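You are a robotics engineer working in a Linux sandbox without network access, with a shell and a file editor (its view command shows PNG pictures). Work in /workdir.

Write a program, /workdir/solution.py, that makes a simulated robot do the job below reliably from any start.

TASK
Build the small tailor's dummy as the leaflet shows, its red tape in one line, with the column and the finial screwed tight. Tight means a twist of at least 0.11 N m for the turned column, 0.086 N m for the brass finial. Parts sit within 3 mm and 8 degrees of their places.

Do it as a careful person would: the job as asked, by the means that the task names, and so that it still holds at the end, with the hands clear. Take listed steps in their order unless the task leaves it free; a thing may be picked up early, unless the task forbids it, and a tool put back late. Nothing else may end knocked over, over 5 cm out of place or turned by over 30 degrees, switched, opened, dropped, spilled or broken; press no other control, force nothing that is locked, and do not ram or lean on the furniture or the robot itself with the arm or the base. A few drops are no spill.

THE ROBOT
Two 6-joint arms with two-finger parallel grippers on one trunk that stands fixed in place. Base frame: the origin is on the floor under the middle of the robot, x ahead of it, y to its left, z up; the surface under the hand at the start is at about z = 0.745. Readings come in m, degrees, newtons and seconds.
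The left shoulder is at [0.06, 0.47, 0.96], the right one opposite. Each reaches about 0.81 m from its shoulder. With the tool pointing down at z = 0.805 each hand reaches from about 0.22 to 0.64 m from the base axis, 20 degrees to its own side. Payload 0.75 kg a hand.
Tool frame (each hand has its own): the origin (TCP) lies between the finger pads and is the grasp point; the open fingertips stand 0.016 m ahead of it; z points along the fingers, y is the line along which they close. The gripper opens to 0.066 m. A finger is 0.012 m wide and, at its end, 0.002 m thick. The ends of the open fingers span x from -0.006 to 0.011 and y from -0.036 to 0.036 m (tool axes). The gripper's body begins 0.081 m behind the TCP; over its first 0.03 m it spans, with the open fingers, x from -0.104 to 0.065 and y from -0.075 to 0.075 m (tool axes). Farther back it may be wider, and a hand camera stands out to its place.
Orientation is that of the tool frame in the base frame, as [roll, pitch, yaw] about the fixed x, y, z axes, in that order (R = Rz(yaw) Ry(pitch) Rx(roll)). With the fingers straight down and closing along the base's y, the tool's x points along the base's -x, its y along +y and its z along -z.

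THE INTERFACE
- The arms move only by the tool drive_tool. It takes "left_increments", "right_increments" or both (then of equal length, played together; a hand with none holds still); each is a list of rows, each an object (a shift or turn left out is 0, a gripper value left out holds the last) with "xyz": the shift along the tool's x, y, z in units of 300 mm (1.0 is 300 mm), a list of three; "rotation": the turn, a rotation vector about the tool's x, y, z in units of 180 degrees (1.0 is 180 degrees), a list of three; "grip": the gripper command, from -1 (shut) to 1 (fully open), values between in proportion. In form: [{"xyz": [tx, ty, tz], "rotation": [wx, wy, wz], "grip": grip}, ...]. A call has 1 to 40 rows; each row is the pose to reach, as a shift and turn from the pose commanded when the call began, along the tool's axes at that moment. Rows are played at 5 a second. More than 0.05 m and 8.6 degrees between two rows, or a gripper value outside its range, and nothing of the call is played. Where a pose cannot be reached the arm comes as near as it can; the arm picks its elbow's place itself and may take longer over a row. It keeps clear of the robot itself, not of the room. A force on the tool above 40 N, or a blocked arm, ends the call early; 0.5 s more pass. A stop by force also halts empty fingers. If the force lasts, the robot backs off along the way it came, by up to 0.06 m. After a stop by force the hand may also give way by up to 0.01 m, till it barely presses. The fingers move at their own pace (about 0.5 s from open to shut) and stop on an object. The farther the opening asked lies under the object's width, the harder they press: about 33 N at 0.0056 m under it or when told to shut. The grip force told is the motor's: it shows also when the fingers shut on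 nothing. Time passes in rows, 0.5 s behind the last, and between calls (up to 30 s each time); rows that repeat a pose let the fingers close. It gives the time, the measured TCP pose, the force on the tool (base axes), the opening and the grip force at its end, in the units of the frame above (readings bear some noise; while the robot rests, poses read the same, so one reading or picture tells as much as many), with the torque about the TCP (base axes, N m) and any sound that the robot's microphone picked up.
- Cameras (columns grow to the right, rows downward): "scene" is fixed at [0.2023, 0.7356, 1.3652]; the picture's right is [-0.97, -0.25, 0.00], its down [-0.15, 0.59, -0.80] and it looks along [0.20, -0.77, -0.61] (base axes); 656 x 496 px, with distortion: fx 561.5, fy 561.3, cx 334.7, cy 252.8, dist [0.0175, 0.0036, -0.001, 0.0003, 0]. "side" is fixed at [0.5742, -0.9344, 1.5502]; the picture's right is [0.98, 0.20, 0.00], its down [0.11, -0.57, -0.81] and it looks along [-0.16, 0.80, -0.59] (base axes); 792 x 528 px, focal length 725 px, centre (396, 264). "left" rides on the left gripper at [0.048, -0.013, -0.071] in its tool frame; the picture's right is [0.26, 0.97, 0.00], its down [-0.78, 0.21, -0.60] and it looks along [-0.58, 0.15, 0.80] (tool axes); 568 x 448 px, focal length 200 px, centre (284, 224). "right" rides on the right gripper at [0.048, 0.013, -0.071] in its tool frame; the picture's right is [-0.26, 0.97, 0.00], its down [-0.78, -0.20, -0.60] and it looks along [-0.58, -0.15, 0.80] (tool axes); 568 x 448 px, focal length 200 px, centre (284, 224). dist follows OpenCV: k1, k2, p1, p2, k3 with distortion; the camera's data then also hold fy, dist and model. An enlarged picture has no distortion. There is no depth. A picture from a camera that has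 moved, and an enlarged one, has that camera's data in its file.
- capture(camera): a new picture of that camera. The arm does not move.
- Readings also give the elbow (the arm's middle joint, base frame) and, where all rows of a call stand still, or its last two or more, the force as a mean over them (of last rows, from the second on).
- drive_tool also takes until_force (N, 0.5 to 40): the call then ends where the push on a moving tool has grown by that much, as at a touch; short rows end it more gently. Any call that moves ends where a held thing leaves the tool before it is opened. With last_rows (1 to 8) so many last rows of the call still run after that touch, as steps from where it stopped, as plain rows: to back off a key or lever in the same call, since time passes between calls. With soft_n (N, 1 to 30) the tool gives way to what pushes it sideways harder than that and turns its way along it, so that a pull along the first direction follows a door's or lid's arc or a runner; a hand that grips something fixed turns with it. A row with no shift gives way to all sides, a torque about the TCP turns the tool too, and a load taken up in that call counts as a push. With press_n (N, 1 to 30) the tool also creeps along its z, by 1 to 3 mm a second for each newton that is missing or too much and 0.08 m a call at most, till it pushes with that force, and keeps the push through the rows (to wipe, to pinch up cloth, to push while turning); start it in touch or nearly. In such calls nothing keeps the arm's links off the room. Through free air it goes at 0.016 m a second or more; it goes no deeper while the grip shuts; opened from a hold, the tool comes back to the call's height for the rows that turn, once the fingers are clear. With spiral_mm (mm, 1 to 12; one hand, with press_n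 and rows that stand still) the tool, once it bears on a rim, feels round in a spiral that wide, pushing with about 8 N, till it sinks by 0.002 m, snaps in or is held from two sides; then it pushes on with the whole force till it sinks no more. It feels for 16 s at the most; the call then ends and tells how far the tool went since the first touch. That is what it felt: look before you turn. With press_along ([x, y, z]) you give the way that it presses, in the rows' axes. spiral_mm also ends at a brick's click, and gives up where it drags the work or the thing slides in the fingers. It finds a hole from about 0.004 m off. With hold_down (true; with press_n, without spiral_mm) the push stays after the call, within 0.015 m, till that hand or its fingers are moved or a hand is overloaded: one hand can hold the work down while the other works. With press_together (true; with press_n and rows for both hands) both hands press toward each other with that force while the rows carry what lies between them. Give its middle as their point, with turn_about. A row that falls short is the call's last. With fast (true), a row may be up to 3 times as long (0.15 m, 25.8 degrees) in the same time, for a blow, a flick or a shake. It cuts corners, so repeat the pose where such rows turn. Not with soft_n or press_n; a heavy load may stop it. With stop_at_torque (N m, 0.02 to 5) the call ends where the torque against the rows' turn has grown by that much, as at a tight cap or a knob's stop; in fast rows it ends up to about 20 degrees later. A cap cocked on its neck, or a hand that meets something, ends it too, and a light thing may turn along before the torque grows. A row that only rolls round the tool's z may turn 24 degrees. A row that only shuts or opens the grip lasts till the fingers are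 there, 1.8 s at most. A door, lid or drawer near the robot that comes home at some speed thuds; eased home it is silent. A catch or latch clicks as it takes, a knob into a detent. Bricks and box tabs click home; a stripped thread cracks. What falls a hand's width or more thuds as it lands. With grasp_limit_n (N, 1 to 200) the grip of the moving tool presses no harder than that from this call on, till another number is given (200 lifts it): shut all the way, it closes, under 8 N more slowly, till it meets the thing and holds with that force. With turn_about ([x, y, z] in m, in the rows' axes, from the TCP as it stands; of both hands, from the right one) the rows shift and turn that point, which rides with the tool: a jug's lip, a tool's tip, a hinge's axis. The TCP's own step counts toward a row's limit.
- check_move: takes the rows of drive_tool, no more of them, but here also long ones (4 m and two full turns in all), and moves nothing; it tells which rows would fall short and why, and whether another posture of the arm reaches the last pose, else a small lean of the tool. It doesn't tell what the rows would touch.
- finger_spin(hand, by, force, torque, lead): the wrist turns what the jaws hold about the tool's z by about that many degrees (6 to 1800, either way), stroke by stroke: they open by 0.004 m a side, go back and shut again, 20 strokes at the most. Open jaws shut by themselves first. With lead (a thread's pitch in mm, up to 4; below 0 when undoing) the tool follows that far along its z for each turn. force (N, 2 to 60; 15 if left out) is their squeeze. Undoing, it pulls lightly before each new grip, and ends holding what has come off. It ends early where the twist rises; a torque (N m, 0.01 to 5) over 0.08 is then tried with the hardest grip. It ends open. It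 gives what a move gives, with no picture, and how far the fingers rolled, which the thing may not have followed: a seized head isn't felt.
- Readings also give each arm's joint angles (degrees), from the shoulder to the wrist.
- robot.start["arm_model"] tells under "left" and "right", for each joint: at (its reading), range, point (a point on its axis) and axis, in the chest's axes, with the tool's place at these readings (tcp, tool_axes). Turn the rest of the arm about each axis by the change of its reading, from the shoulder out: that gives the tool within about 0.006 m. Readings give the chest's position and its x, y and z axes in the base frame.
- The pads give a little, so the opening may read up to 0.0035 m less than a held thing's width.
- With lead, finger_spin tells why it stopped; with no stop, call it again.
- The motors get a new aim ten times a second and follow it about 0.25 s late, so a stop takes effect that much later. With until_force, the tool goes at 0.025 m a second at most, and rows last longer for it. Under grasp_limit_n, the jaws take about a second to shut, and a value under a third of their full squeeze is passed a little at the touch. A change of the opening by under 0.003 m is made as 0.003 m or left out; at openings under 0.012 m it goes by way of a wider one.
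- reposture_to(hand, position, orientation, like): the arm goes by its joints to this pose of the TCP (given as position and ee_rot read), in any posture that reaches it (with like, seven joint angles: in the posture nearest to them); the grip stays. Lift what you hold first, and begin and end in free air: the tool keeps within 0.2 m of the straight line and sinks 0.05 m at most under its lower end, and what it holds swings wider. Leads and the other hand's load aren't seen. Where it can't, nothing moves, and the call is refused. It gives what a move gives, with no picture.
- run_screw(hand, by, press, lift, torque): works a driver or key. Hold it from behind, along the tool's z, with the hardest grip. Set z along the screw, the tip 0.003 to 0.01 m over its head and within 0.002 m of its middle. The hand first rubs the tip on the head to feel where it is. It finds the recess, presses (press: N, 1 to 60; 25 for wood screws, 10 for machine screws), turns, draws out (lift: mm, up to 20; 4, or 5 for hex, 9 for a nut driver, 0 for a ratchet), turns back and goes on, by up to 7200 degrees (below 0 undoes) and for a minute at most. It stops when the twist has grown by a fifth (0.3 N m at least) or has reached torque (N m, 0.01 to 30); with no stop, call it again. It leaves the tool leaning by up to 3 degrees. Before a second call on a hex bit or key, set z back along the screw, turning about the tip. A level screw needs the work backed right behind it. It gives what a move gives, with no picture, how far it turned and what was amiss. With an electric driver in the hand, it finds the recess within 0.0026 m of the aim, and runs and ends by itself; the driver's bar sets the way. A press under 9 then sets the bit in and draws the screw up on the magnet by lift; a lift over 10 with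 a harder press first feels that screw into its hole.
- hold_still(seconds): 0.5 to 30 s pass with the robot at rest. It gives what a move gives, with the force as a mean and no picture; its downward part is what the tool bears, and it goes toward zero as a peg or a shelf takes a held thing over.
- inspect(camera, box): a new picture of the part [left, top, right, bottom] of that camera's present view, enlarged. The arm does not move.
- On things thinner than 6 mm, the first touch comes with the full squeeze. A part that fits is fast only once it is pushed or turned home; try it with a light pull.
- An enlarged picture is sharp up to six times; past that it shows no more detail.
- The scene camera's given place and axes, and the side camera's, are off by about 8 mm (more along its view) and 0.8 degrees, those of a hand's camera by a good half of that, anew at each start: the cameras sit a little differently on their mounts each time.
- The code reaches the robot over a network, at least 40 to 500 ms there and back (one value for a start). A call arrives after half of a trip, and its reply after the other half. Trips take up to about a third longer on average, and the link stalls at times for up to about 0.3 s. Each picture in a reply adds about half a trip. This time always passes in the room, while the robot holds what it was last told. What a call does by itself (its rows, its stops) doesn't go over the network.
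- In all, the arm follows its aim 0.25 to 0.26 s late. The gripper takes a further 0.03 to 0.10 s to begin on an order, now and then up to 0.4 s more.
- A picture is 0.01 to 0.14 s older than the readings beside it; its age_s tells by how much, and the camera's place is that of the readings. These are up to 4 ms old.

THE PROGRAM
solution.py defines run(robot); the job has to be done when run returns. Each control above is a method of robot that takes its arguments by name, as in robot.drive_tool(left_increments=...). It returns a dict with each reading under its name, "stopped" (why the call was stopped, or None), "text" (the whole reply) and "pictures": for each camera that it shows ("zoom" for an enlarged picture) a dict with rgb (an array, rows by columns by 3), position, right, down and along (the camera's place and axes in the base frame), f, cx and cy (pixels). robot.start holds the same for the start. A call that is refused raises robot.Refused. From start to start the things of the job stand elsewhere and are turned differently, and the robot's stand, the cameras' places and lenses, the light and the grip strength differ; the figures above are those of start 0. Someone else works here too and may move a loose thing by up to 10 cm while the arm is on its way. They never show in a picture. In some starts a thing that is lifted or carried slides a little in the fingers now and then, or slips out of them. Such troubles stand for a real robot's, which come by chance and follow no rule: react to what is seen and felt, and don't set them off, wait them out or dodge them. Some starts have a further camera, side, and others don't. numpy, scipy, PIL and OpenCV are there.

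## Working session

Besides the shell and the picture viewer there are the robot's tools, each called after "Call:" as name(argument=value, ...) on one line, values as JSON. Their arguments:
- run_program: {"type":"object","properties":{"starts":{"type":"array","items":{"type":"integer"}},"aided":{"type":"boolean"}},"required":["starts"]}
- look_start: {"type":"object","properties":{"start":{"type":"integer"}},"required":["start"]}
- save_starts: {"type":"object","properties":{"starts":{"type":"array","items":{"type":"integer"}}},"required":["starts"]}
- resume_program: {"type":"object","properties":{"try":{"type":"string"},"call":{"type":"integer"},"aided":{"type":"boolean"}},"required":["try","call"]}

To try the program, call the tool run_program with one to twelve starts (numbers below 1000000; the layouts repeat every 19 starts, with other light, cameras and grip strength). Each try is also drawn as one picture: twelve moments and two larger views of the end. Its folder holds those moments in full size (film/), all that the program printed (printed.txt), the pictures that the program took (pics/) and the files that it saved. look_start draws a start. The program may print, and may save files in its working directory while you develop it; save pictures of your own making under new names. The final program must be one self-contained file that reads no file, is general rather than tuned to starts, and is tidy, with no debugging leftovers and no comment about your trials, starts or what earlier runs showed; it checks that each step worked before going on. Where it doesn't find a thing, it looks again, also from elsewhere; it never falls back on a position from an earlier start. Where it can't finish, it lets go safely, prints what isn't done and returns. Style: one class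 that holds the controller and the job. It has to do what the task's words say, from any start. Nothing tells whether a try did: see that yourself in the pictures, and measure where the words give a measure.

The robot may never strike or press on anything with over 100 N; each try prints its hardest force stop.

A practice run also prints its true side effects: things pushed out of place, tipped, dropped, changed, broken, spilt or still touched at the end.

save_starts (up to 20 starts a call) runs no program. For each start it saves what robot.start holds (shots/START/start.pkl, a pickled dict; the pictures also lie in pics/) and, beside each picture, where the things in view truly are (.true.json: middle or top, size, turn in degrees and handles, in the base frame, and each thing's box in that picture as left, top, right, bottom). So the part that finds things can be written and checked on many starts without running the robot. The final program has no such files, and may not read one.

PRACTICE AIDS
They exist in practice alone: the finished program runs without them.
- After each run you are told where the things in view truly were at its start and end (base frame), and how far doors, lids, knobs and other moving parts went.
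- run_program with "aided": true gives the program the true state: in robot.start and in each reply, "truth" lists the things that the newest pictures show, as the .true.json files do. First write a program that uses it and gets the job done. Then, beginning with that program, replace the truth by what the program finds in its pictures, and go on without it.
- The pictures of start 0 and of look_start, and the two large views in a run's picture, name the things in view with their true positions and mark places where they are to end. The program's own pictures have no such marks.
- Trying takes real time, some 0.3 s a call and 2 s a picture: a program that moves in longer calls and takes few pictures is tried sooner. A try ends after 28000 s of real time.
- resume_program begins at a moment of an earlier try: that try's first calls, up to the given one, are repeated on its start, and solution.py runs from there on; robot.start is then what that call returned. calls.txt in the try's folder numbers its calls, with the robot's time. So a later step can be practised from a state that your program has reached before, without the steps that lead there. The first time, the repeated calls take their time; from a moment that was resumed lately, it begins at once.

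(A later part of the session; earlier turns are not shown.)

```bash
cd /workdir; ls; ls src dev runs | head -100; wc -l src/*.py dev/*.py; cat build.sh last.sh; cat solution.py
```

```text
build.sh
dev
last.sh
mont.py
pics
runs
shots
solution.py
src
start0
v
dev:
__pycache__
colfit.py
cols.pkl
devlog.py
dry.py
exp.py
exp2.py
exp_col.py
exp_col2.py
fake.py
fingerfit.py
fric.py
harness.py
kin.py
kinfit.py
kinfit2.py
main.py
rings.pkl
shapefit.py
state.pkl
view.py
vis.py

runs:
002_start1
003_start9
004_start3
004_start9
005_start4
006_start0
006_start10
006_start2
006_start6
007_start1
007_start12
008_start0
008_start10
008_start2
008_start6
009_start0
010_start0
011_start0
012_start0
013_start0
014_start0
015_start0
016_start0
017_start0
018_start0
019_start0
020_start0
021_start0
022_start0

src:
a_geometry.py
b_vision.py
c_filter.py
d_motion.py
e_travel.py
f_plan.py
g_handle.py
   201 src/a_geometry.py
   384 src/b_vision.py
   228 src/c_filter.py
    92 src/d_motion.py
    86 src/e_travel.py
    88 src/f_plan.py
    64 src/g_handle.py
    36 dev/colfit.py
    10 dev/devlog.py
     5 dev/dry.py
    53 dev/exp.py
    65 dev/exp2.py
    32 dev/exp_col.py
    20 dev/exp_col2.py
    43 dev/fake.py
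    50 dev/fingerfit.py
    22 dev/fric.py
    55 dev/harness.py
    37 dev/kin.py
    37 dev/kinfit.py
    35 dev/kinfit2.py
  1143 dev/main.py
   115 dev/shapefit.py
     6 dev/view.py
   196 dev/vis.py
  3103 total
#!/bin/sh
cd /workdir; cat src/[a-z]_*.py > dev/main.py; python3 -c "import sys; sys.path.insert(0,'dev'); import main"
#!/bin/sh
cut -c1-${2:-260} $(ls -d /workdir/runs/* | tail -1)/printed.txt | head -${1:-20}
import sys; sys.path.insert(0,'/workdir/dev')
from exp2 import *
class X(E2):
    def job(s):
        s.begin()
        for n in ['chest','neck','finial','hip','collar']: s.say('bring',n,s.bring(n))
        n='collar'; s.take(n); s.over(n); s.down(n,[28,24,20,12,4,0,-2]); s.release(n)
        n='hip'; s.take(n); s.over(n,0.5); s.down(n,[18,14,10,6,2,-1,-3]); s.release(n)
        for n in ['waist','chest','shoulder','neck']:
            s.take(n); s.over(n); s.down(n,[13,9,5,2,-1,-3]); s.release(n)
        n='disc'; s.take(n); s.over(n); s.down(n,[19,15,11,6,2,-1]); s.release(n)
        n='finial'; s.take(n); s.over(n); s.down(n,[9.5,6,4,2])
def run(robot):
    robot.drive_tool(left_increments=[{'grip':0.5}]*3+[{'xyz':[0,0,-i/15]} for i in range(1,8)])
    robot.reposture_to(hand='left',position=[0.33,0.49,1.02],orientation=[180,0,180],like=[0,-15,0,115,0,80,0])
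    robot.reposture_to(hand='right',position=[0.33,-0.49,1.02],orientation=[180,0,180],like=[0,-15,0,115,0,80,0])
    launch(X,resumed(robot))
```

```bash
cd /workdir; cat src/a_geometry.py src/b_vision.py
```

```text
"""Builds the small tailor's dummy from the parts that lie on the table.

Outlines of the parts, fitted to camera pictures, feed one Kalman filter that
holds the poses of the parts and the errors of the cameras and arms. One hand
builds; the other fetches far parts, watches the joints and steadies the work.
Lengths are in metres and angles in radians unless a comment says otherwise.
"""
import itertools
import math
from types import SimpleNamespace

import cv2
import numpy as np
from scipy.spatial import cKDTree
from scipy.spatial.transform import Rotation

MM, DEG = 1e-3, math.pi / 180
TABLE_Z = 0.745


# ---------------------------------------------------------------- rigid motions

def rot_x(angle):
    c, s = math.cos(angle), math.sin(angle)
    return np.array([[1, 0, 0], [0, c, -s], [0, s, c]])


def rot_y(angle):
    c, s = math.cos(angle), math.sin(angle)
    return np.array([[c, 0, s], [0, 1, 0], [-s, 0, c]])


def rot_z(angle):
    c, s = math.cos(angle), math.sin(angle)
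    return np.array([[c, -s, 0], [s, c, 0], [0, 0, 1]])


def frame(rotation=None, position=(0, 0, 0)):
    pose = np.eye(4)
    if rotation is not None:
        pose[:3, :3] = rotation
    pose[:3, 3] = position
    return pose


def shift(x=0.0, y=0.0, z=0.0):
    return frame(position=(x, y, z))


def inverse(pose):
    return frame(pose[:3, :3].T, -pose[:3, :3].T @ pose[:3, 3])


def from_vector(vector):
    """The pose for a shift and a rotation vector."""
    return frame(cv2.Rodrigues(np.array(vector[3:], float))[0], vector[:3])


def to_vector(pose):
    return np.concatenate([pose[:3, 3], Rotation.from_matrix(pose[:3, :3]).as_rotvec()])


def between(start, end):
    """Shift and rotation vector from one pose to another, in the axes of the first."""
    return to_vector(inverse(start) @ end)


def apply(pose, points):
    return np.asarray(points) @ pose[:3, :3].T + pose[:3, 3]


def unit(vectors):
    return vectors / (np.linalg.norm(vectors, axis=-1, keepdims=True) + 1e-12)


def wrap(angle):
    return (angle + math.pi) % (2 * math.pi) - math.pi


def heading(vector):
    return math.atan2(vector[1], vector[0])


def lean(pose):
    """The angle between a pose's z axis and the vertical."""
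    return math.acos(np.clip(pose[2, 2], -1, 1))


def spread(shifts, turns):
    """Six standard deviations from shifts in mm and turns in degrees."""
    return np.concatenate([np.broadcast_to(shifts, 3) * MM, np.broadcast_to(turns, 3) * DEG])


# ------------------------------------------------------------------------- arms

SIDE = {'left': 1, 'right': -1}
OTHER = {'left': 'right', 'right': 'left'}
SHOULDER = {hand: np.array([0.06, 0.47 * side, 0.96]) for hand, side in SIDE.items()}
UPPER_ARM, FOREARM, WRIST_TO_TCP = np.array([0.06, 0, 0.3]), 0.3, 0.1997
FLANGE = np.array([[0.0, 0, 1], [0, 1, 0], [-1, 0, 0]])
DOWN = np.diag([-1.0, 1, -1])
JOINT_RANGE = np.array([[-170, -95, 24, -120, -98, -168], [170, 66, 160, 120, 120, 168]]) * DEG
DECK_EDGE = np.array([0.172, 0.833])
ARM_BALLS = 8
WRIST_BEND = 12 * DEG
FULL_GAP, TIP = 0.066, 0.016


def arm_chain(hand, joints):
    """The tool pose, and a point on and the direction of every joint's axis."""
    side, shoulder = SIDE[hand], SHOULDER[hand]
    waist = rot_z(-side * joints[0])
    upper = waist @ rot_y(joints[1])
    fore = upper @ rot_y(joints[2] - math.pi / 2)
    rolled = fore @ rot_x(-side * joints[3])
    bent = rolled @ rot_y(joints[4])
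    elbow = shoulder + upper @ UPPER_ARM
    wrist = elbow + fore[:, 0] * FOREARM
    tool = frame(bent @ rot_x(-side * joints[5]) @ FLANGE, wrist + bent[:, 0] * WRIST_TO_TCP)
    points = [shoulder, shoulder, elbow, wrist, wrist, wrist]
    axes = [-side * waist[:, 2], waist[:, 1], waist[:, 1],
            -side * fore[:, 0], rolled[:, 1], -side * bent[:, 0]]
    return tool, points, axes


def forward(hand, joints):
    return arm_chain(hand, joints)[0]


def solve_arm(hand, tool):
    """The joints for a tool pose; an arm that is too short points toward it."""
    side, axes = SIDE[hand], tool[:3, :3] @ FLANGE.T
    wrist = tool[:3, 3] - axes[:, 0] * WRIST_TO_TCP - SHOULDER[hand]
    upper, crank = np.linalg.norm(UPPER_ARM), math.atan2(UPPER_ARM[0], UPPER_ARM[2])
    cosine = (wrist @ wrist - upper ** 2 - FOREARM ** 2) / (2 * upper * FOREARM)
    bend = math.acos(np.clip(cosine, -1, 1))
    pitch = (math.atan2(math.hypot(*wrist[:2]), wrist[2]) - crank
             - math.atan2(FOREARM * math.sin(bend), upper + FOREARM * math.cos(bend)))
    rest = (rot_z(heading(wrist)) @ rot_y(pitch + bend + crank - math.pi / 2)).T @ axes
    sign = 1 if rest[2, 0] <= 0 else -1
    return np.array([-side * heading(wrist), pitch, bend + crank,
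                     -side * math.atan2(sign * rest[1, 0], -sign * rest[2, 0]),
                     sign * math.acos(np.clip(rest[0, 0], -1, 1)),
                     -side * math.atan2(sign * rest[0, 1], sign * rest[0, 2])])


def in_range(joints):
    """Whether a posture keeps off the joints' stops and off the straight wrist."""
    return bool(np.all((joints > JOINT_RANGE[0]) & (joints < JOINT_RANGE[1]))
                and abs(joints[4]) > WRIST_BEND)


def gravity_torques(hand, joints):
    tool, points, axes = arm_chain(hand, joints)
    shoulder, elbow, wrist = points[1:4]
    links = [(0.8, (shoulder + elbow) / 2, 2), (0.75, (elbow + wrist) / 2, 4),
             (0.9, (wrist + tool[:3, 3]) / 2, 6)]
    torques = np.zeros(6)
    for mass, centre, carriers in links:
        for j in range(carriers):
            arm = centre - points[j]
            torques[j] += 9.81 * mass * (axes[j][1] * arm[0] - axes[j][0] * arm[1])
    return torques


def joint_lag(hand, joints, direction):
    """How far sag and friction keep joints from their command when they last moved so."""
    load = gravity_torques(hand, joints)
    sag = np.array([0, 0.15, 0.15, 0.5, 0.5, 0]) * load
    friction = np.array([0.3, 0.15, 0.3, 0.2, 0.2, 0.3]) + 0.075 * abs(load)
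    return (sag - direction * friction) * DEG


def hand_spheres(gap):
    """Centres and radii of balls that cover the gripper, in the tool frame."""
    half = gap / MM / 2
    finger = [(2, 3, 11, 7), (2, 5, 0, 11), (1, 9, -15, 14), (0, 14, -35, 19), (0, 20, -60, 24)]
    balls = [(x, side * (half + y), z, r) for x, y, z, r in finger for side in (-1, 1)]
    balls += [(x, y, -108, 32) for x, y in ((-76, 0), (-40, 0), (36, 0), (0, -46), (0, 46))]
    balls += [(48, 0, -80, 28), (0, 0, -150, 52), (0, 0, -200, 48)]
    balls = np.array(balls) * MM
    return balls[:, :3], balls[:, 3]


def arm_spheres(hand, joints, gap):
    """The tool pose, and balls that cover the gripper and then the arm, in the base frame."""
    tool, points, _ = arm_chain(hand, joints)
    centres, radii = hand_spheres(gap)
    links = np.vstack([np.linspace(points[1], points[2], 5)[2:],
                       np.linspace(points[2], points[3], 7)[1:-1]])
    return tool, np.vstack([apply(tool, centres), links]), np.append(radii, [0.045] * ARM_BALLS)


def robot_distance(hand, points):
    """How far points are from the robot's deck and from the base of an arm."""
    deck = np.linalg.norm(np.maximum(points[:, [0, 2]] - DECK_EDGE, 0), axis=1)
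    offsets = points - SHOULDER[hand]
    base = np.hypot(np.linalg.norm(offsets[:, :2], axis=1), np.maximum(offsets[:, 2], 0))
    return np.minimum(deck, base - 0.1)


# ------------------------------------------------------------------------ parts

CLOTH, WOOD, LINEN, RED, BRASS, BROWN, STEEL, BLACK, GREEN, BLUE = range(10)
UNLIKE, ANYTHING = -1, -2


def shape(rings, tenon=None, hollow=False):
    """A part as a stack of elliptic rings about the dummy's axis, its tape toward -y.

    A ring is its height, half length, half width and middle in y (mm), and the
    material up to the next ring. A tenon is its half length, half width and height.
    """
    rings = np.array(rings, float)
    sizes, materials = rings[:, :4] * MM, rings[:-1, 4].astype(int)
    tenon = None if tenon is None else np.array(tenon) * MM
    top = sizes[:, 0].max()
    return SimpleNamespace(rings=sizes, materials=materials, tenon=tenon, hollow=hollow,
                           taped=LINEN in materials, radius=sizes[:, 1].max(), top=top,
                           height=top + (0 if tenon is None else tenon[2]))


def turned(rings, hollow=False):
    return shape([(z, r, r, 0, material) for z, r, material in rings], hollow=hollow)


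SHAPES = {
    'foot': turned([(0, 0, BLACK), (0, 65.3, BLACK), (8.2, 66, BLACK), (10.4, 64.9, BLACK),
                    (22.2, 17, BLACK), (22.2, 4, STEEL), (28.5, 4, STEEL), (29.8, 3.2, STEEL),
                    (29.8, 0, STEEL)]),
    'column': turned([(0, 0, BROWN), (0, 16.8, BROWN), (12.4, 16.7, BROWN), (17.8, 11, BROWN),
                      (31.8, 13.4, BROWN), (47, 10.4, BROWN), (55, 14.9, BROWN), (55, 4.5, STEEL),
                      (78.5, 4.5, STEEL), (80, 3.3, STEEL), (80, 0, STEEL)]),
    'collar': turned([(0, 5.1, BRASS), (0, 21.1, BRASS), (10, 21, BRASS), (10, 5.1, BRASS),
                      (6, 5.1, BRASS)], hollow=True),
    'hip': shape([(0, 0, 0, 0, WOOD), (0, 42.4, 26.5, 1, LINEN), (9, 43.5, 27.3, 1, LINEN),
                  (18.1, 43.6, 27.7, 1, BLACK), (21.4, 43.6, 27.6, 1, LINEN),
                  (30, 42.5, 26.9, 1, LINEN), (38, 40.3, 26.2, 1, LINEN),
                  (45, 38.5, 25, 1, WOOD), (45, 0, 0, 0, WOOD)], tenon=(12, 6.5, 10)),
    'waist': shape([(0, 0, 0, 0, WOOD), (0, 38.5, 25, 1, LINEN), (8, 36, 24.1, 0.7, LINEN),
                    (16, 32.9, 22.8, 0.3, LINEN), (21.2, 32.4, 22.3, 0.1, GREEN),
                    (24.6, 32.2, 22.2, -0.1, LINEN), (33, 32.7, 22.9, -0.7, LINEN),
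                    (40, 34, 23.5, -1, WOOD), (40, 0, 0, 0, WOOD)], tenon=(12, 6.5, 10)),
    'chest': shape([(0, 0, 0, 0, WOOD), (0, 34, 23.5, -1, LINEN), (10, 36, 24.4, -1.3, LINEN),
                    (20.2, 38.9, 27.7, -3, BLUE), (23.5, 39.4, 27.7, -3, LINEN),
                    (31, 40.1, 27.5, -2.8, LINEN), (37, 41, 27, -2, WOOD), (37, 0, 0, 0, WOOD)],
                   tenon=(12, 6.5, 10)),
    'shoulder': shape([(0, 0, 0, 0, WOOD), (0, 41, 27, -2, LINEN), (8, 43.5, 25.2, -1.2, LINEN),
                       (16, 45.6, 22.1, -0.2, LINEN), (24, 45.3, 19.1, 0.6, LINEN),
                       (28, 45, 17.7, 0.9, LINEN), (30, 42.9, 17.3, 0.8, LINEN),
                       (34, 34.5, 16.6, 0.8, LINEN), (39, 22.7, 15.8, 0.5, LINEN),
                       (43, 16.4, 15, 0, WOOD), (43, 0, 0, 0, WOOD)], tenon=(7, 4.5, 10)),
    'neck': shape([(0, 0, 0, 0, WOOD), (0, 16.5, 15, 0, LINEN), (7, 14.9, 14.4, 0, LINEN),
                   (14, 14.1, 14.1, 0, LINEN), (22, 13.9, 13.9, 0, WOOD), (22, 2.9, 2.9, 0, STEEL),
                   (36.8, 2.9, 2.9, 0, STEEL), (38, 2, 2, 0, STEEL), (38, 0, 0, 0, STEEL)]),
    'disc': turned([(0, 3.3, BROWN), (0, 15.4, BROWN), (9.5, 15.2, BROWN), (9.5, 3.3, BROWN),
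                    (6, 3.3, BROWN)], hollow=True),
    'finial': turned([(0, 0, BRASS), (0, 9, BRASS), (3, 9.3, BRASS), (5, 8.5, BRASS),
                      (8, 12, BRASS), (13, 11.9, BRASS), (18, 11.9, BRASS), (22, 9.7, BRASS),
                      (26, 7.2, BRASS), (29, 1.5, BRASS), (29, 0, BRASS)]),
}
TAPE_HALF_WIDTH = 1.8 * MM


def middle(name):
    return np.array([0, 0, SHAPES[name].height / 2])


def extent(name):
    """The radius of a ball about a part's middle that holds it."""
    rings = SHAPES[name].rings
    return np.hypot(rings[:, 0] - SHAPES[name].height / 2, rings[:, 1]).max()


def surface(rings, band, part, angle):
    """Points part way up a band between two rings, with the ways round and up."""
    rise = rings[band + 1] - rings[band]
    z, a, b, y = np.moveaxis(rings[band] + rise * part[..., None], -1, 0)
    dz, da, db, dy = np.moveaxis(rise, -1, 0)
    c, s = np.cos(angle), np.sin(angle)
    return (np.stack([a * c, y + b * s, z], -1),
            unit(np.stack([-(a + 1e-6) * s, (b + 1e-6) * c, 0 * z], -1)),
            unit(np.stack([da * c, dy + db * s, dz], -1)))


def facing(rings, band, part, angle, eye):
    points, around, up = surface(rings, *np.broadcast_arrays(band, part, angle))
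    return np.sum(unit(np.cross(around, up)) * unit(eye - points), -1)


def skin(name, step):
    """Points all over a part, about a step apart, with their normals and materials."""
    part, rows = SHAPES[name], []
    for band, (low, high) in enumerate(zip(part.rings, part.rings[1:])):
        levels = math.ceil(np.linalg.norm((high - low)[:2]) / step)
        for level in (np.arange(levels) + 0.5) / levels:
            count = math.ceil(math.pi * (low + (high - low) * level)[1:3].sum() / step)
            rows += [(band, level, 2 * math.pi * i / count) for i in range(count)]
    band, level, angle = np.array(rows).T
    points, around, up = surface(part.rings, band.astype(int), level, angle)
    return points, unit(np.cross(around, up)), part.materials[band.astype(int)]


def contains(name, points, margin=0.3 * MM):
    part = SHAPES[name]
    rings = part.rings[1:3] if part.hollow else part.rings[1:-1]
    x, y, z = np.moveaxis(points, -1, 0)
    heights = rings[:, 0] + np.arange(len(rings)) * 1e-7
    a, b, offset = (np.interp(z, heights, rings[:, i]) for i in (1, 2, 3))
    inside = (x / (a - margin)) ** 2 + ((y - offset) / (b - margin)) ** 2 < 1
    inside &= (z > margin) & (z < part.top - margin)
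    if part.tenon is not None:
        a, b, height = part.tenon + MM
        inside |= (abs(x) < a) & (abs(y) < b) & (z > part.top) & (z < part.top + height)
    return inside


def hidden_by(name, points, eye):
    """Which points a part hides from an eye, all in that part's frame."""
    radius, rays = extent(name) + 5 * MM, unit(eye - points)
    closest = np.sum((middle(name) - points) * rays, -1)
    near = np.linalg.norm(points + rays * closest[:, None] - middle(name), axis=1) < radius
    near &= (closest > -radius) & (closest < np.linalg.norm(eye - points, axis=1))
    steps = np.append(np.arange(1, 12, 1.5) * MM, np.arange(12 * MM, 2 * radius, 3 * MM))
    march = np.maximum(closest[near] - radius, 0)[:, None] + steps
    near[near] = contains(name, points[near, None] + rays[near, None] * march[..., None]).any(1)
    return near


def part_outline(name, eye, step):
    """The edges that a part shows to an eye.

    Each row is a point, the way along the edge, the way to its inner side, and the
    materials on the inner and the outer side.
    """
    part, rows = SHAPES[name], []
    rings, materials = part.rings, part.materials

    def add(band, level, angle, upright, side, inner, outer):
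        band, level, angle = np.broadcast_arrays(band, level, angle)
        points, around, up = surface(rings, band, level, angle)
        across = (np.cross(around, up) if outer == UNLIKE else around) if upright else up
        rows.append(np.column_stack([points, up if upright else around, across * side,
                                     np.tile([inner, outer], (len(points), 1))]))

    for k in range(1, len(materials)):
        count = int(np.clip(math.pi * rings[k, 1:3].sum() / step, 10, 90))
        angle = (np.arange(count) + 0.5) * 2 * math.pi / count
        below, above = facing(rings, k - 1, 1.0, angle, eye), facing(rings, k, 0.0, angle, eye)
        both = angle[(below > 0.1) & (above > 0.1)]
        before, after = rings[k] - rings[k - 1], rings[k + 1] - rings[k]
        if materials[k] != materials[k - 1]:
            add(k, 0.0, both, False, 1, materials[k], materials[k - 1])
        if part.hollow and k == 3:
            add(k - 1, 1.0, angle[below > 0.1], False, -1, materials[k], ANYTHING)
        elif before[1] * after[0] > before[0] * after[1]:
            add(k, 0.0, angle[(below <= 0) & (above > 0)], False, 1, materials[k], UNLIKE)
            add(k - 1, 1.0, angle[(below > 0) & (above <= 0)], False, -1, materials[k - 1], UNLIKE)
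    grid = np.linspace(0, 2 * math.pi, 49)
    for k, rise in enumerate(np.diff(rings, axis=0)):
        if rise[0] < 0.3 * MM:
            continue
        count = max(1, round(math.hypot(rise[0], rise[1]) / step))
        level = (np.arange(count) + 0.5) / count
        front = facing(rings, k, level[:, None], grid, eye)
        i, j = np.nonzero(front[:, :-1] * front[:, 1:] < 0)
        angle = grid[j] + grid[1] * front[i, j] / (front[i, j] - front[i, j + 1])
        add(k, level[i], angle, True, -1, materials[k], UNLIKE)
        for side in (-1, 1) if materials[k] == LINEN else ():
            angle = side * TAPE_HALF_WIDTH / (rings[k, 1] + rise[1] * level) - math.pi / 2
            seen = facing(rings, k, level, angle, eye) > 0.25
            add(k, level[seen], angle[seen], True, -side, RED, LINEN)
    rows = np.concatenate(rows)
    return rows[~hidden_by(name, rows[:, :3], eye)]


def finger_outline(gap):
    """The edges of both fingers as the hand's own camera sees them, in the tool frame."""
    corners = np.array([[14.04, 15.41, -14], [8.78, 0.07, 16],
                        [-1.42, -0.16, 15.43], [-12.17, 2.87, -14]]) * MM + [0, gap / 2, 0]
    rows = []
    for k, (first, last, count) in enumerate([(0.1, 0.95, 16), (0.25, 0.8, 8), (0.05, 0.7, 12)]):
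        along = corners[k + 1] - corners[k]
        for level, side in itertools.product(np.linspace(first, last, count), (-1, 1)):
            point = corners[k] + along * level
            vectors = np.array([point, unit(along), unit(corners.mean(0) - point)]) * [1, side, 1]
            rows.append([*vectors.ravel(), BLACK, UNLIKE])
    return np.array(rows)


# ----------------------------------------------------------------------- grasps

# Per part, in mm: the height at which the pads take it, how far the fingertips
# reach below that, and its width there across y and, for a tenon, across x.
HOLDS = {'foot': (26.7, 3.2, 8), 'column': (55, 7, 30), 'collar': (5.7, 4.2, 42),
         'hip': (50.5, 4.2, 13, 24), 'waist': (45.5, 4.2, 13, 24), 'chest': (42.5, 4.2, 13, 24),
         'shoulder': (48.5, 4.2, 9, 14), 'neck': (15, 8, 28), 'disc': (5.6, 4.1, 31),
         'finial': (13, 8, 24)}
LYING_HOLDS = {'column': (69, 7, 9)}
PITCH = {'column': 1.25 * MM, 'finial': 1.0 * MM}
PAD = np.array([(3 + side * (9 - z / 5), 0, z) for z in range(-14, 17, 2)
                for side in np.linspace(-1, 1, 7)]) * MM


def upright(pose):
    return lean(pose) < 20 * DEG


def grasps(name, pose, tilts):
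    """Ways to take a resting part with the jaws level, each as a tool pose in its frame."""
    if upright(pose):
        height, depth, *widths = np.array(HOLDS[name]) * MM
        quarters = range(4) if len(widths) == 2 else (0, 2)
        turns = ([(heading(pose[:, 0]) + k * math.pi / 2, widths[k % 2]) for k in quarters]
                 if SHAPES[name].taped else [(k * math.pi / 8, widths[0]) for k in range(16)])
    else:
        height, depth, width = np.array(LYING_HOLDS[name]) * MM
        turns = [(heading(pose[:, 2]) + k * math.pi, width) for k in (0, 1)]
    for tilt, (yaw, width) in itertools.product(tilts, turns):
        axes = rot_z(yaw) @ rot_y(tilt * DEG) @ DOWN
        pad = PAD @ axes.T
        lowest = pad[:, 2].min()
        touch = np.append(pad[pad[:, 2] < lowest + 2 * depth, :2].mean(0), lowest + depth)
        if name in PITCH and tilt == 0:
            touch[:2] = 0
        tool = frame(axes, apply(pose, [0, 0, height]) - touch)
        yield SimpleNamespace(tool=inverse(pose) @ tool, width=width, tilt=tilt,
                              opening=min(width + 0.018, FULL_GAP))


# --------------------------------------------------------------------- pictures

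# Per material: the colour under the light that shows the cloth in its own, and
# the spread of redness, blueness and brightness.
COLOURS = np.array([
    (92, 108, 90, 0.04, 0.035, 0.36), (215, 172, 105, 0.06, 0.09, 0.25),
    (175, 168, 142, 0.035, 0.06, 0.45), (130, 22, 20, 0.35, 0.25, 0.4),
    (165, 135, 42, 0.07, 0.22, 0.5), (68, 42, 28, 0.14, 0.1, 0.45),
    (175, 175, 170, 0.04, 0.05, 0.45), (30, 29, 28, 0.045, 0.065, 0.55),
    (25, 90, 35, 0.25, 0.25, 0.4), (28, 45, 130, 0.2, 0.3, 0.4)], np.float32)


def colour_features(rgb):
    red, green, blue = np.moveaxis(np.log(np.maximum(rgb, 0) + 12), -1, 0)
    return np.stack([red - green, blue - green, green], -1)


def material_odds(rgb):
    """For every pixel the probability of each material."""
    offsets = (colour_features(rgb)[..., None, :] - colour_features(COLOURS[:, :3])) / COLOURS[:, 3:]
    density = (1 + np.sum(offsets ** 2, -1) / 6) ** -4.5 / COLOURS[:, 3:].prod(1)
    return density / (density.sum(-1, keepdims=True) + 0.05)


def picture_pose(picture):
    axes = np.column_stack([picture['right'], picture['down'], picture['along']])
    return frame(Rotation.from_matrix(axes).as_matrix(), picture['position'])


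def picture_lens(picture):
    return np.array([picture['f'], picture['cx'] - 0.5, picture['cy'] - 0.5])


def project(lens, points):
    return points[..., :2] / np.maximum(points[..., 2:], 1e-3) * lens[0] + lens[1:]


def on_plane(lens, camera, pixels, height):
    """Where the rays of pixels meet a level plane; far off if they never do."""
    flat = (np.asarray(pixels) - lens[1:]) / lens[0]
    rays = np.concatenate([flat, np.ones_like(flat[..., :1])], -1) @ camera[:3, :3].T
    return camera[:3, 3] + rays * (height - camera[2, 3]) / np.minimum(rays[..., 2:], -1e-3)


def white_balance(picture):
    """Gains that give the table's cloth its own colour."""
    rows, columns = np.mgrid[2:picture['rgb'].shape[0]:4, 2:picture['rgb'].shape[1]:4]
    x, y, _ = on_plane(picture_lens(picture), picture_pose(picture),
                       np.stack([columns, rows], -1), TABLE_Z).transpose(2, 0, 1)
    on_table = (x > 0.28) & (x < 0.58) & (y > -0.35) & (y < 0.6)
    colours = picture['rgb'][rows, columns][on_table].astype(np.float32)
    colours = colours[(colours[:, 1] > 55) & (colours[:, 1] < 165)]
    return COLOURS[CLOTH, :3] / np.median(colours, 0) if len(colours) > 50 else np.ones(3, np.float32)


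def edge_pixels(view, pose, outline):
    """The pixels of an outline and the normals there that point to the inner side."""
    points = apply(pose, outline[:, :3])
    pixels = project(view.lens, points)
    along, inward = (project(view.lens, points + outline[:, i:i + 3] @ pose[:3, :3].T * 1e-4) - pixels
                     for i in (3, 6))
    normals = unit(along[:, ::-1] * [-1, 1])
    return pixels, normals * np.sign(np.sum(normals * inward, 1, keepdims=True))


def in_picture(view, pixels, margin=1):
    return np.all((pixels > margin) & (pixels < np.array(view.image.shape[1::-1]) - 1 - margin), -1)


def slide_outline(view, pose, outline, reach):
    """Turns a pose about the camera, by up to so many pixels, to where its outline fits best."""
    if view.odds is None:
        view.odds = material_odds(cv2.resize(view.image, None, fx=1 / 3, fy=1 / 3,
                                             interpolation=cv2.INTER_AREA))
    outline = outline[outline[:, 10] == UNLIKE]
    pixels, normals = edge_pixels(view, pose, outline)
    steps = int(reach / 3) + 1
    pad = ((2 * steps + 3,) * 2,) * 2
    maps = {int(material): (np.pad(view.odds[..., int(material)], pad),
                            np.pad(1 - view.odds[..., int(material)], pad))
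            for material in set(outline[:, 9])}
    score = np.zeros((2 * steps + 1,) * 2, np.float32)
    usable = in_picture(view, pixels, -3 * steps)
    for pixel, normal, material in zip(pixels[usable], normals[usable], outline[usable, 9]):
        sides = np.round((pixel + [4 * normal, -4 * normal] - 1) / 3).astype(int) + steps + 3
        inner, outer = (odds[v:v + len(score), u:u + len(score)]
                        for odds, (u, v) in zip(maps[int(material)], sides))
        score += inner * outer
    best = np.unravel_index(np.argmax(cv2.GaussianBlur(score, (0, 0), 0.8)), score.shape)
    centre = apply(pose, outline[:, :3].mean(0))
    moved = centre + np.append((np.array(best[::-1]) - steps) * 3 * centre[2] / view.lens[0], 0)
    return from_vector([0, 0, 0, *np.cross(unit(centre), unit(moved))]) @ pose


def find_edges(view, outline, pixels, normals, reach):
    """Looks along each normal for a step between the right materials."""
    steps = np.arange(-reach - 4, reach + 5, dtype=np.float32)
    lines = (pixels[:, None] + normals[:, None] * steps[:, None]).astype(np.float32)
    colours = cv2.remap(view.image, lines[..., 0], lines[..., 1], cv2.INTER_LINEAR)
    odds, index, visible = material_odds(colours), np.arange(len(outline)), in_picture(view, lines)
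    inner = odds[index, :, outline[:, 9].astype(int)]
    outer = np.select([outline[:, 10:] == UNLIKE, outline[:, 10:] == ANYTHING], [1 - inner, 1],
                      odds[index, :, outline[:, 10].astype(int)])
    slope = np.pad(np.linalg.norm(colours[:, 2:] - colours[:, :-2], axis=-1), ((0, 0), (1, 1)))

    def at(values, offset):
        return values[:, 4 + offset:len(steps) - 4 + offset]

    score = np.maximum(at(inner, 2), at(inner, 3)) * np.maximum(at(outer, -2), at(outer, -3))
    score *= np.clip(at(slope, 0) / 15, 0, 1) * (at(visible, 3) & at(visible, -3))
    score *= (at(slope, 0) >= at(slope, 1)) & (at(slope, 0) > at(slope, -1))
    best = np.argmax(score * np.exp(-(steps[4:-4] / reach) ** 2), 1)
    before, peak, after = (slope[index, best + k] for k in (3, 4, 5))
    fraction = np.clip((before - after) / (2 * (before - 2 * peak + after) - 1e-9), -0.5, 0.5)
    covered = (odds[index, best + 1, BLACK] > 0.5) & (outline[:, 10] == UNLIKE)
    return pixels + normals * (steps[best + 4] + fraction)[:, None], score[index, best] > 0.4, covered


def fit_outline(view, outline_at, expected, covariance, reach):
    """Fits a pose in the camera's frame to the picture, or gives None.

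    The result holds the pose, the curvature and slope of the picture's cost there,
    and how many edge points, and what share of them, were found where they belong.
    """
    pose, prior = expected, np.linalg.inv(covariance)
    outline = outline_at(pose)
    if np.sum(outline[:, 10] == UNLIKE) < 8:
        return None
    if reach > 12:
        pose = slide_outline(view, pose, outline, reach)
    for span in (14, 8, 5, 3, 3) if reach > 7 else (7, 4, 3):
        outline = outline_at(pose)
        if len(outline) < 8:
            return None
        pixels, normals = edge_pixels(view, pose, outline)
        targets, found, covered = find_edges(view, outline, pixels, normals, span)
        found &= ~covered | (span <= 5)
        if found.sum() < 8:
            return None
        for scale in np.maximum(span / np.array([2.5, 4, 5.5, 7]), 0.6):
            points = apply(pose, outline[:, :3])
            misses = np.sum(normals * (project(view.lens, points) - targets), 1)
            slopes = np.column_stack([normals, -np.sum(normals * points[:, :2], 1) / points[:, 2]])
            slopes = slopes * (view.lens[0] / points[:, 2:]) @ pose[:3, :3]
            jacobian = np.hstack([slopes, np.cross(outline[:, :3], slopes)])
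            weighted = jacobian.T * found / (1 + (misses / scale) ** 2) ** 2 / (2 * scale) ** 2
            curvature, slope = weighted @ jacobian, weighted @ misses
            step = -np.linalg.solve(curvature + prior, slope + prior @ between(expected, pose))
            pose = pose @ from_vector(step)
    good = found & (abs(misses) < 1.5)
    return SimpleNamespace(pose=pose, curvature=curvature, slope=slope + curvature @ step,
                           count=good.sum(), share=good.sum() / max(in_picture(view, pixels).sum(), 1),
                           outline=outline, good=good, pixels=pixels)
```

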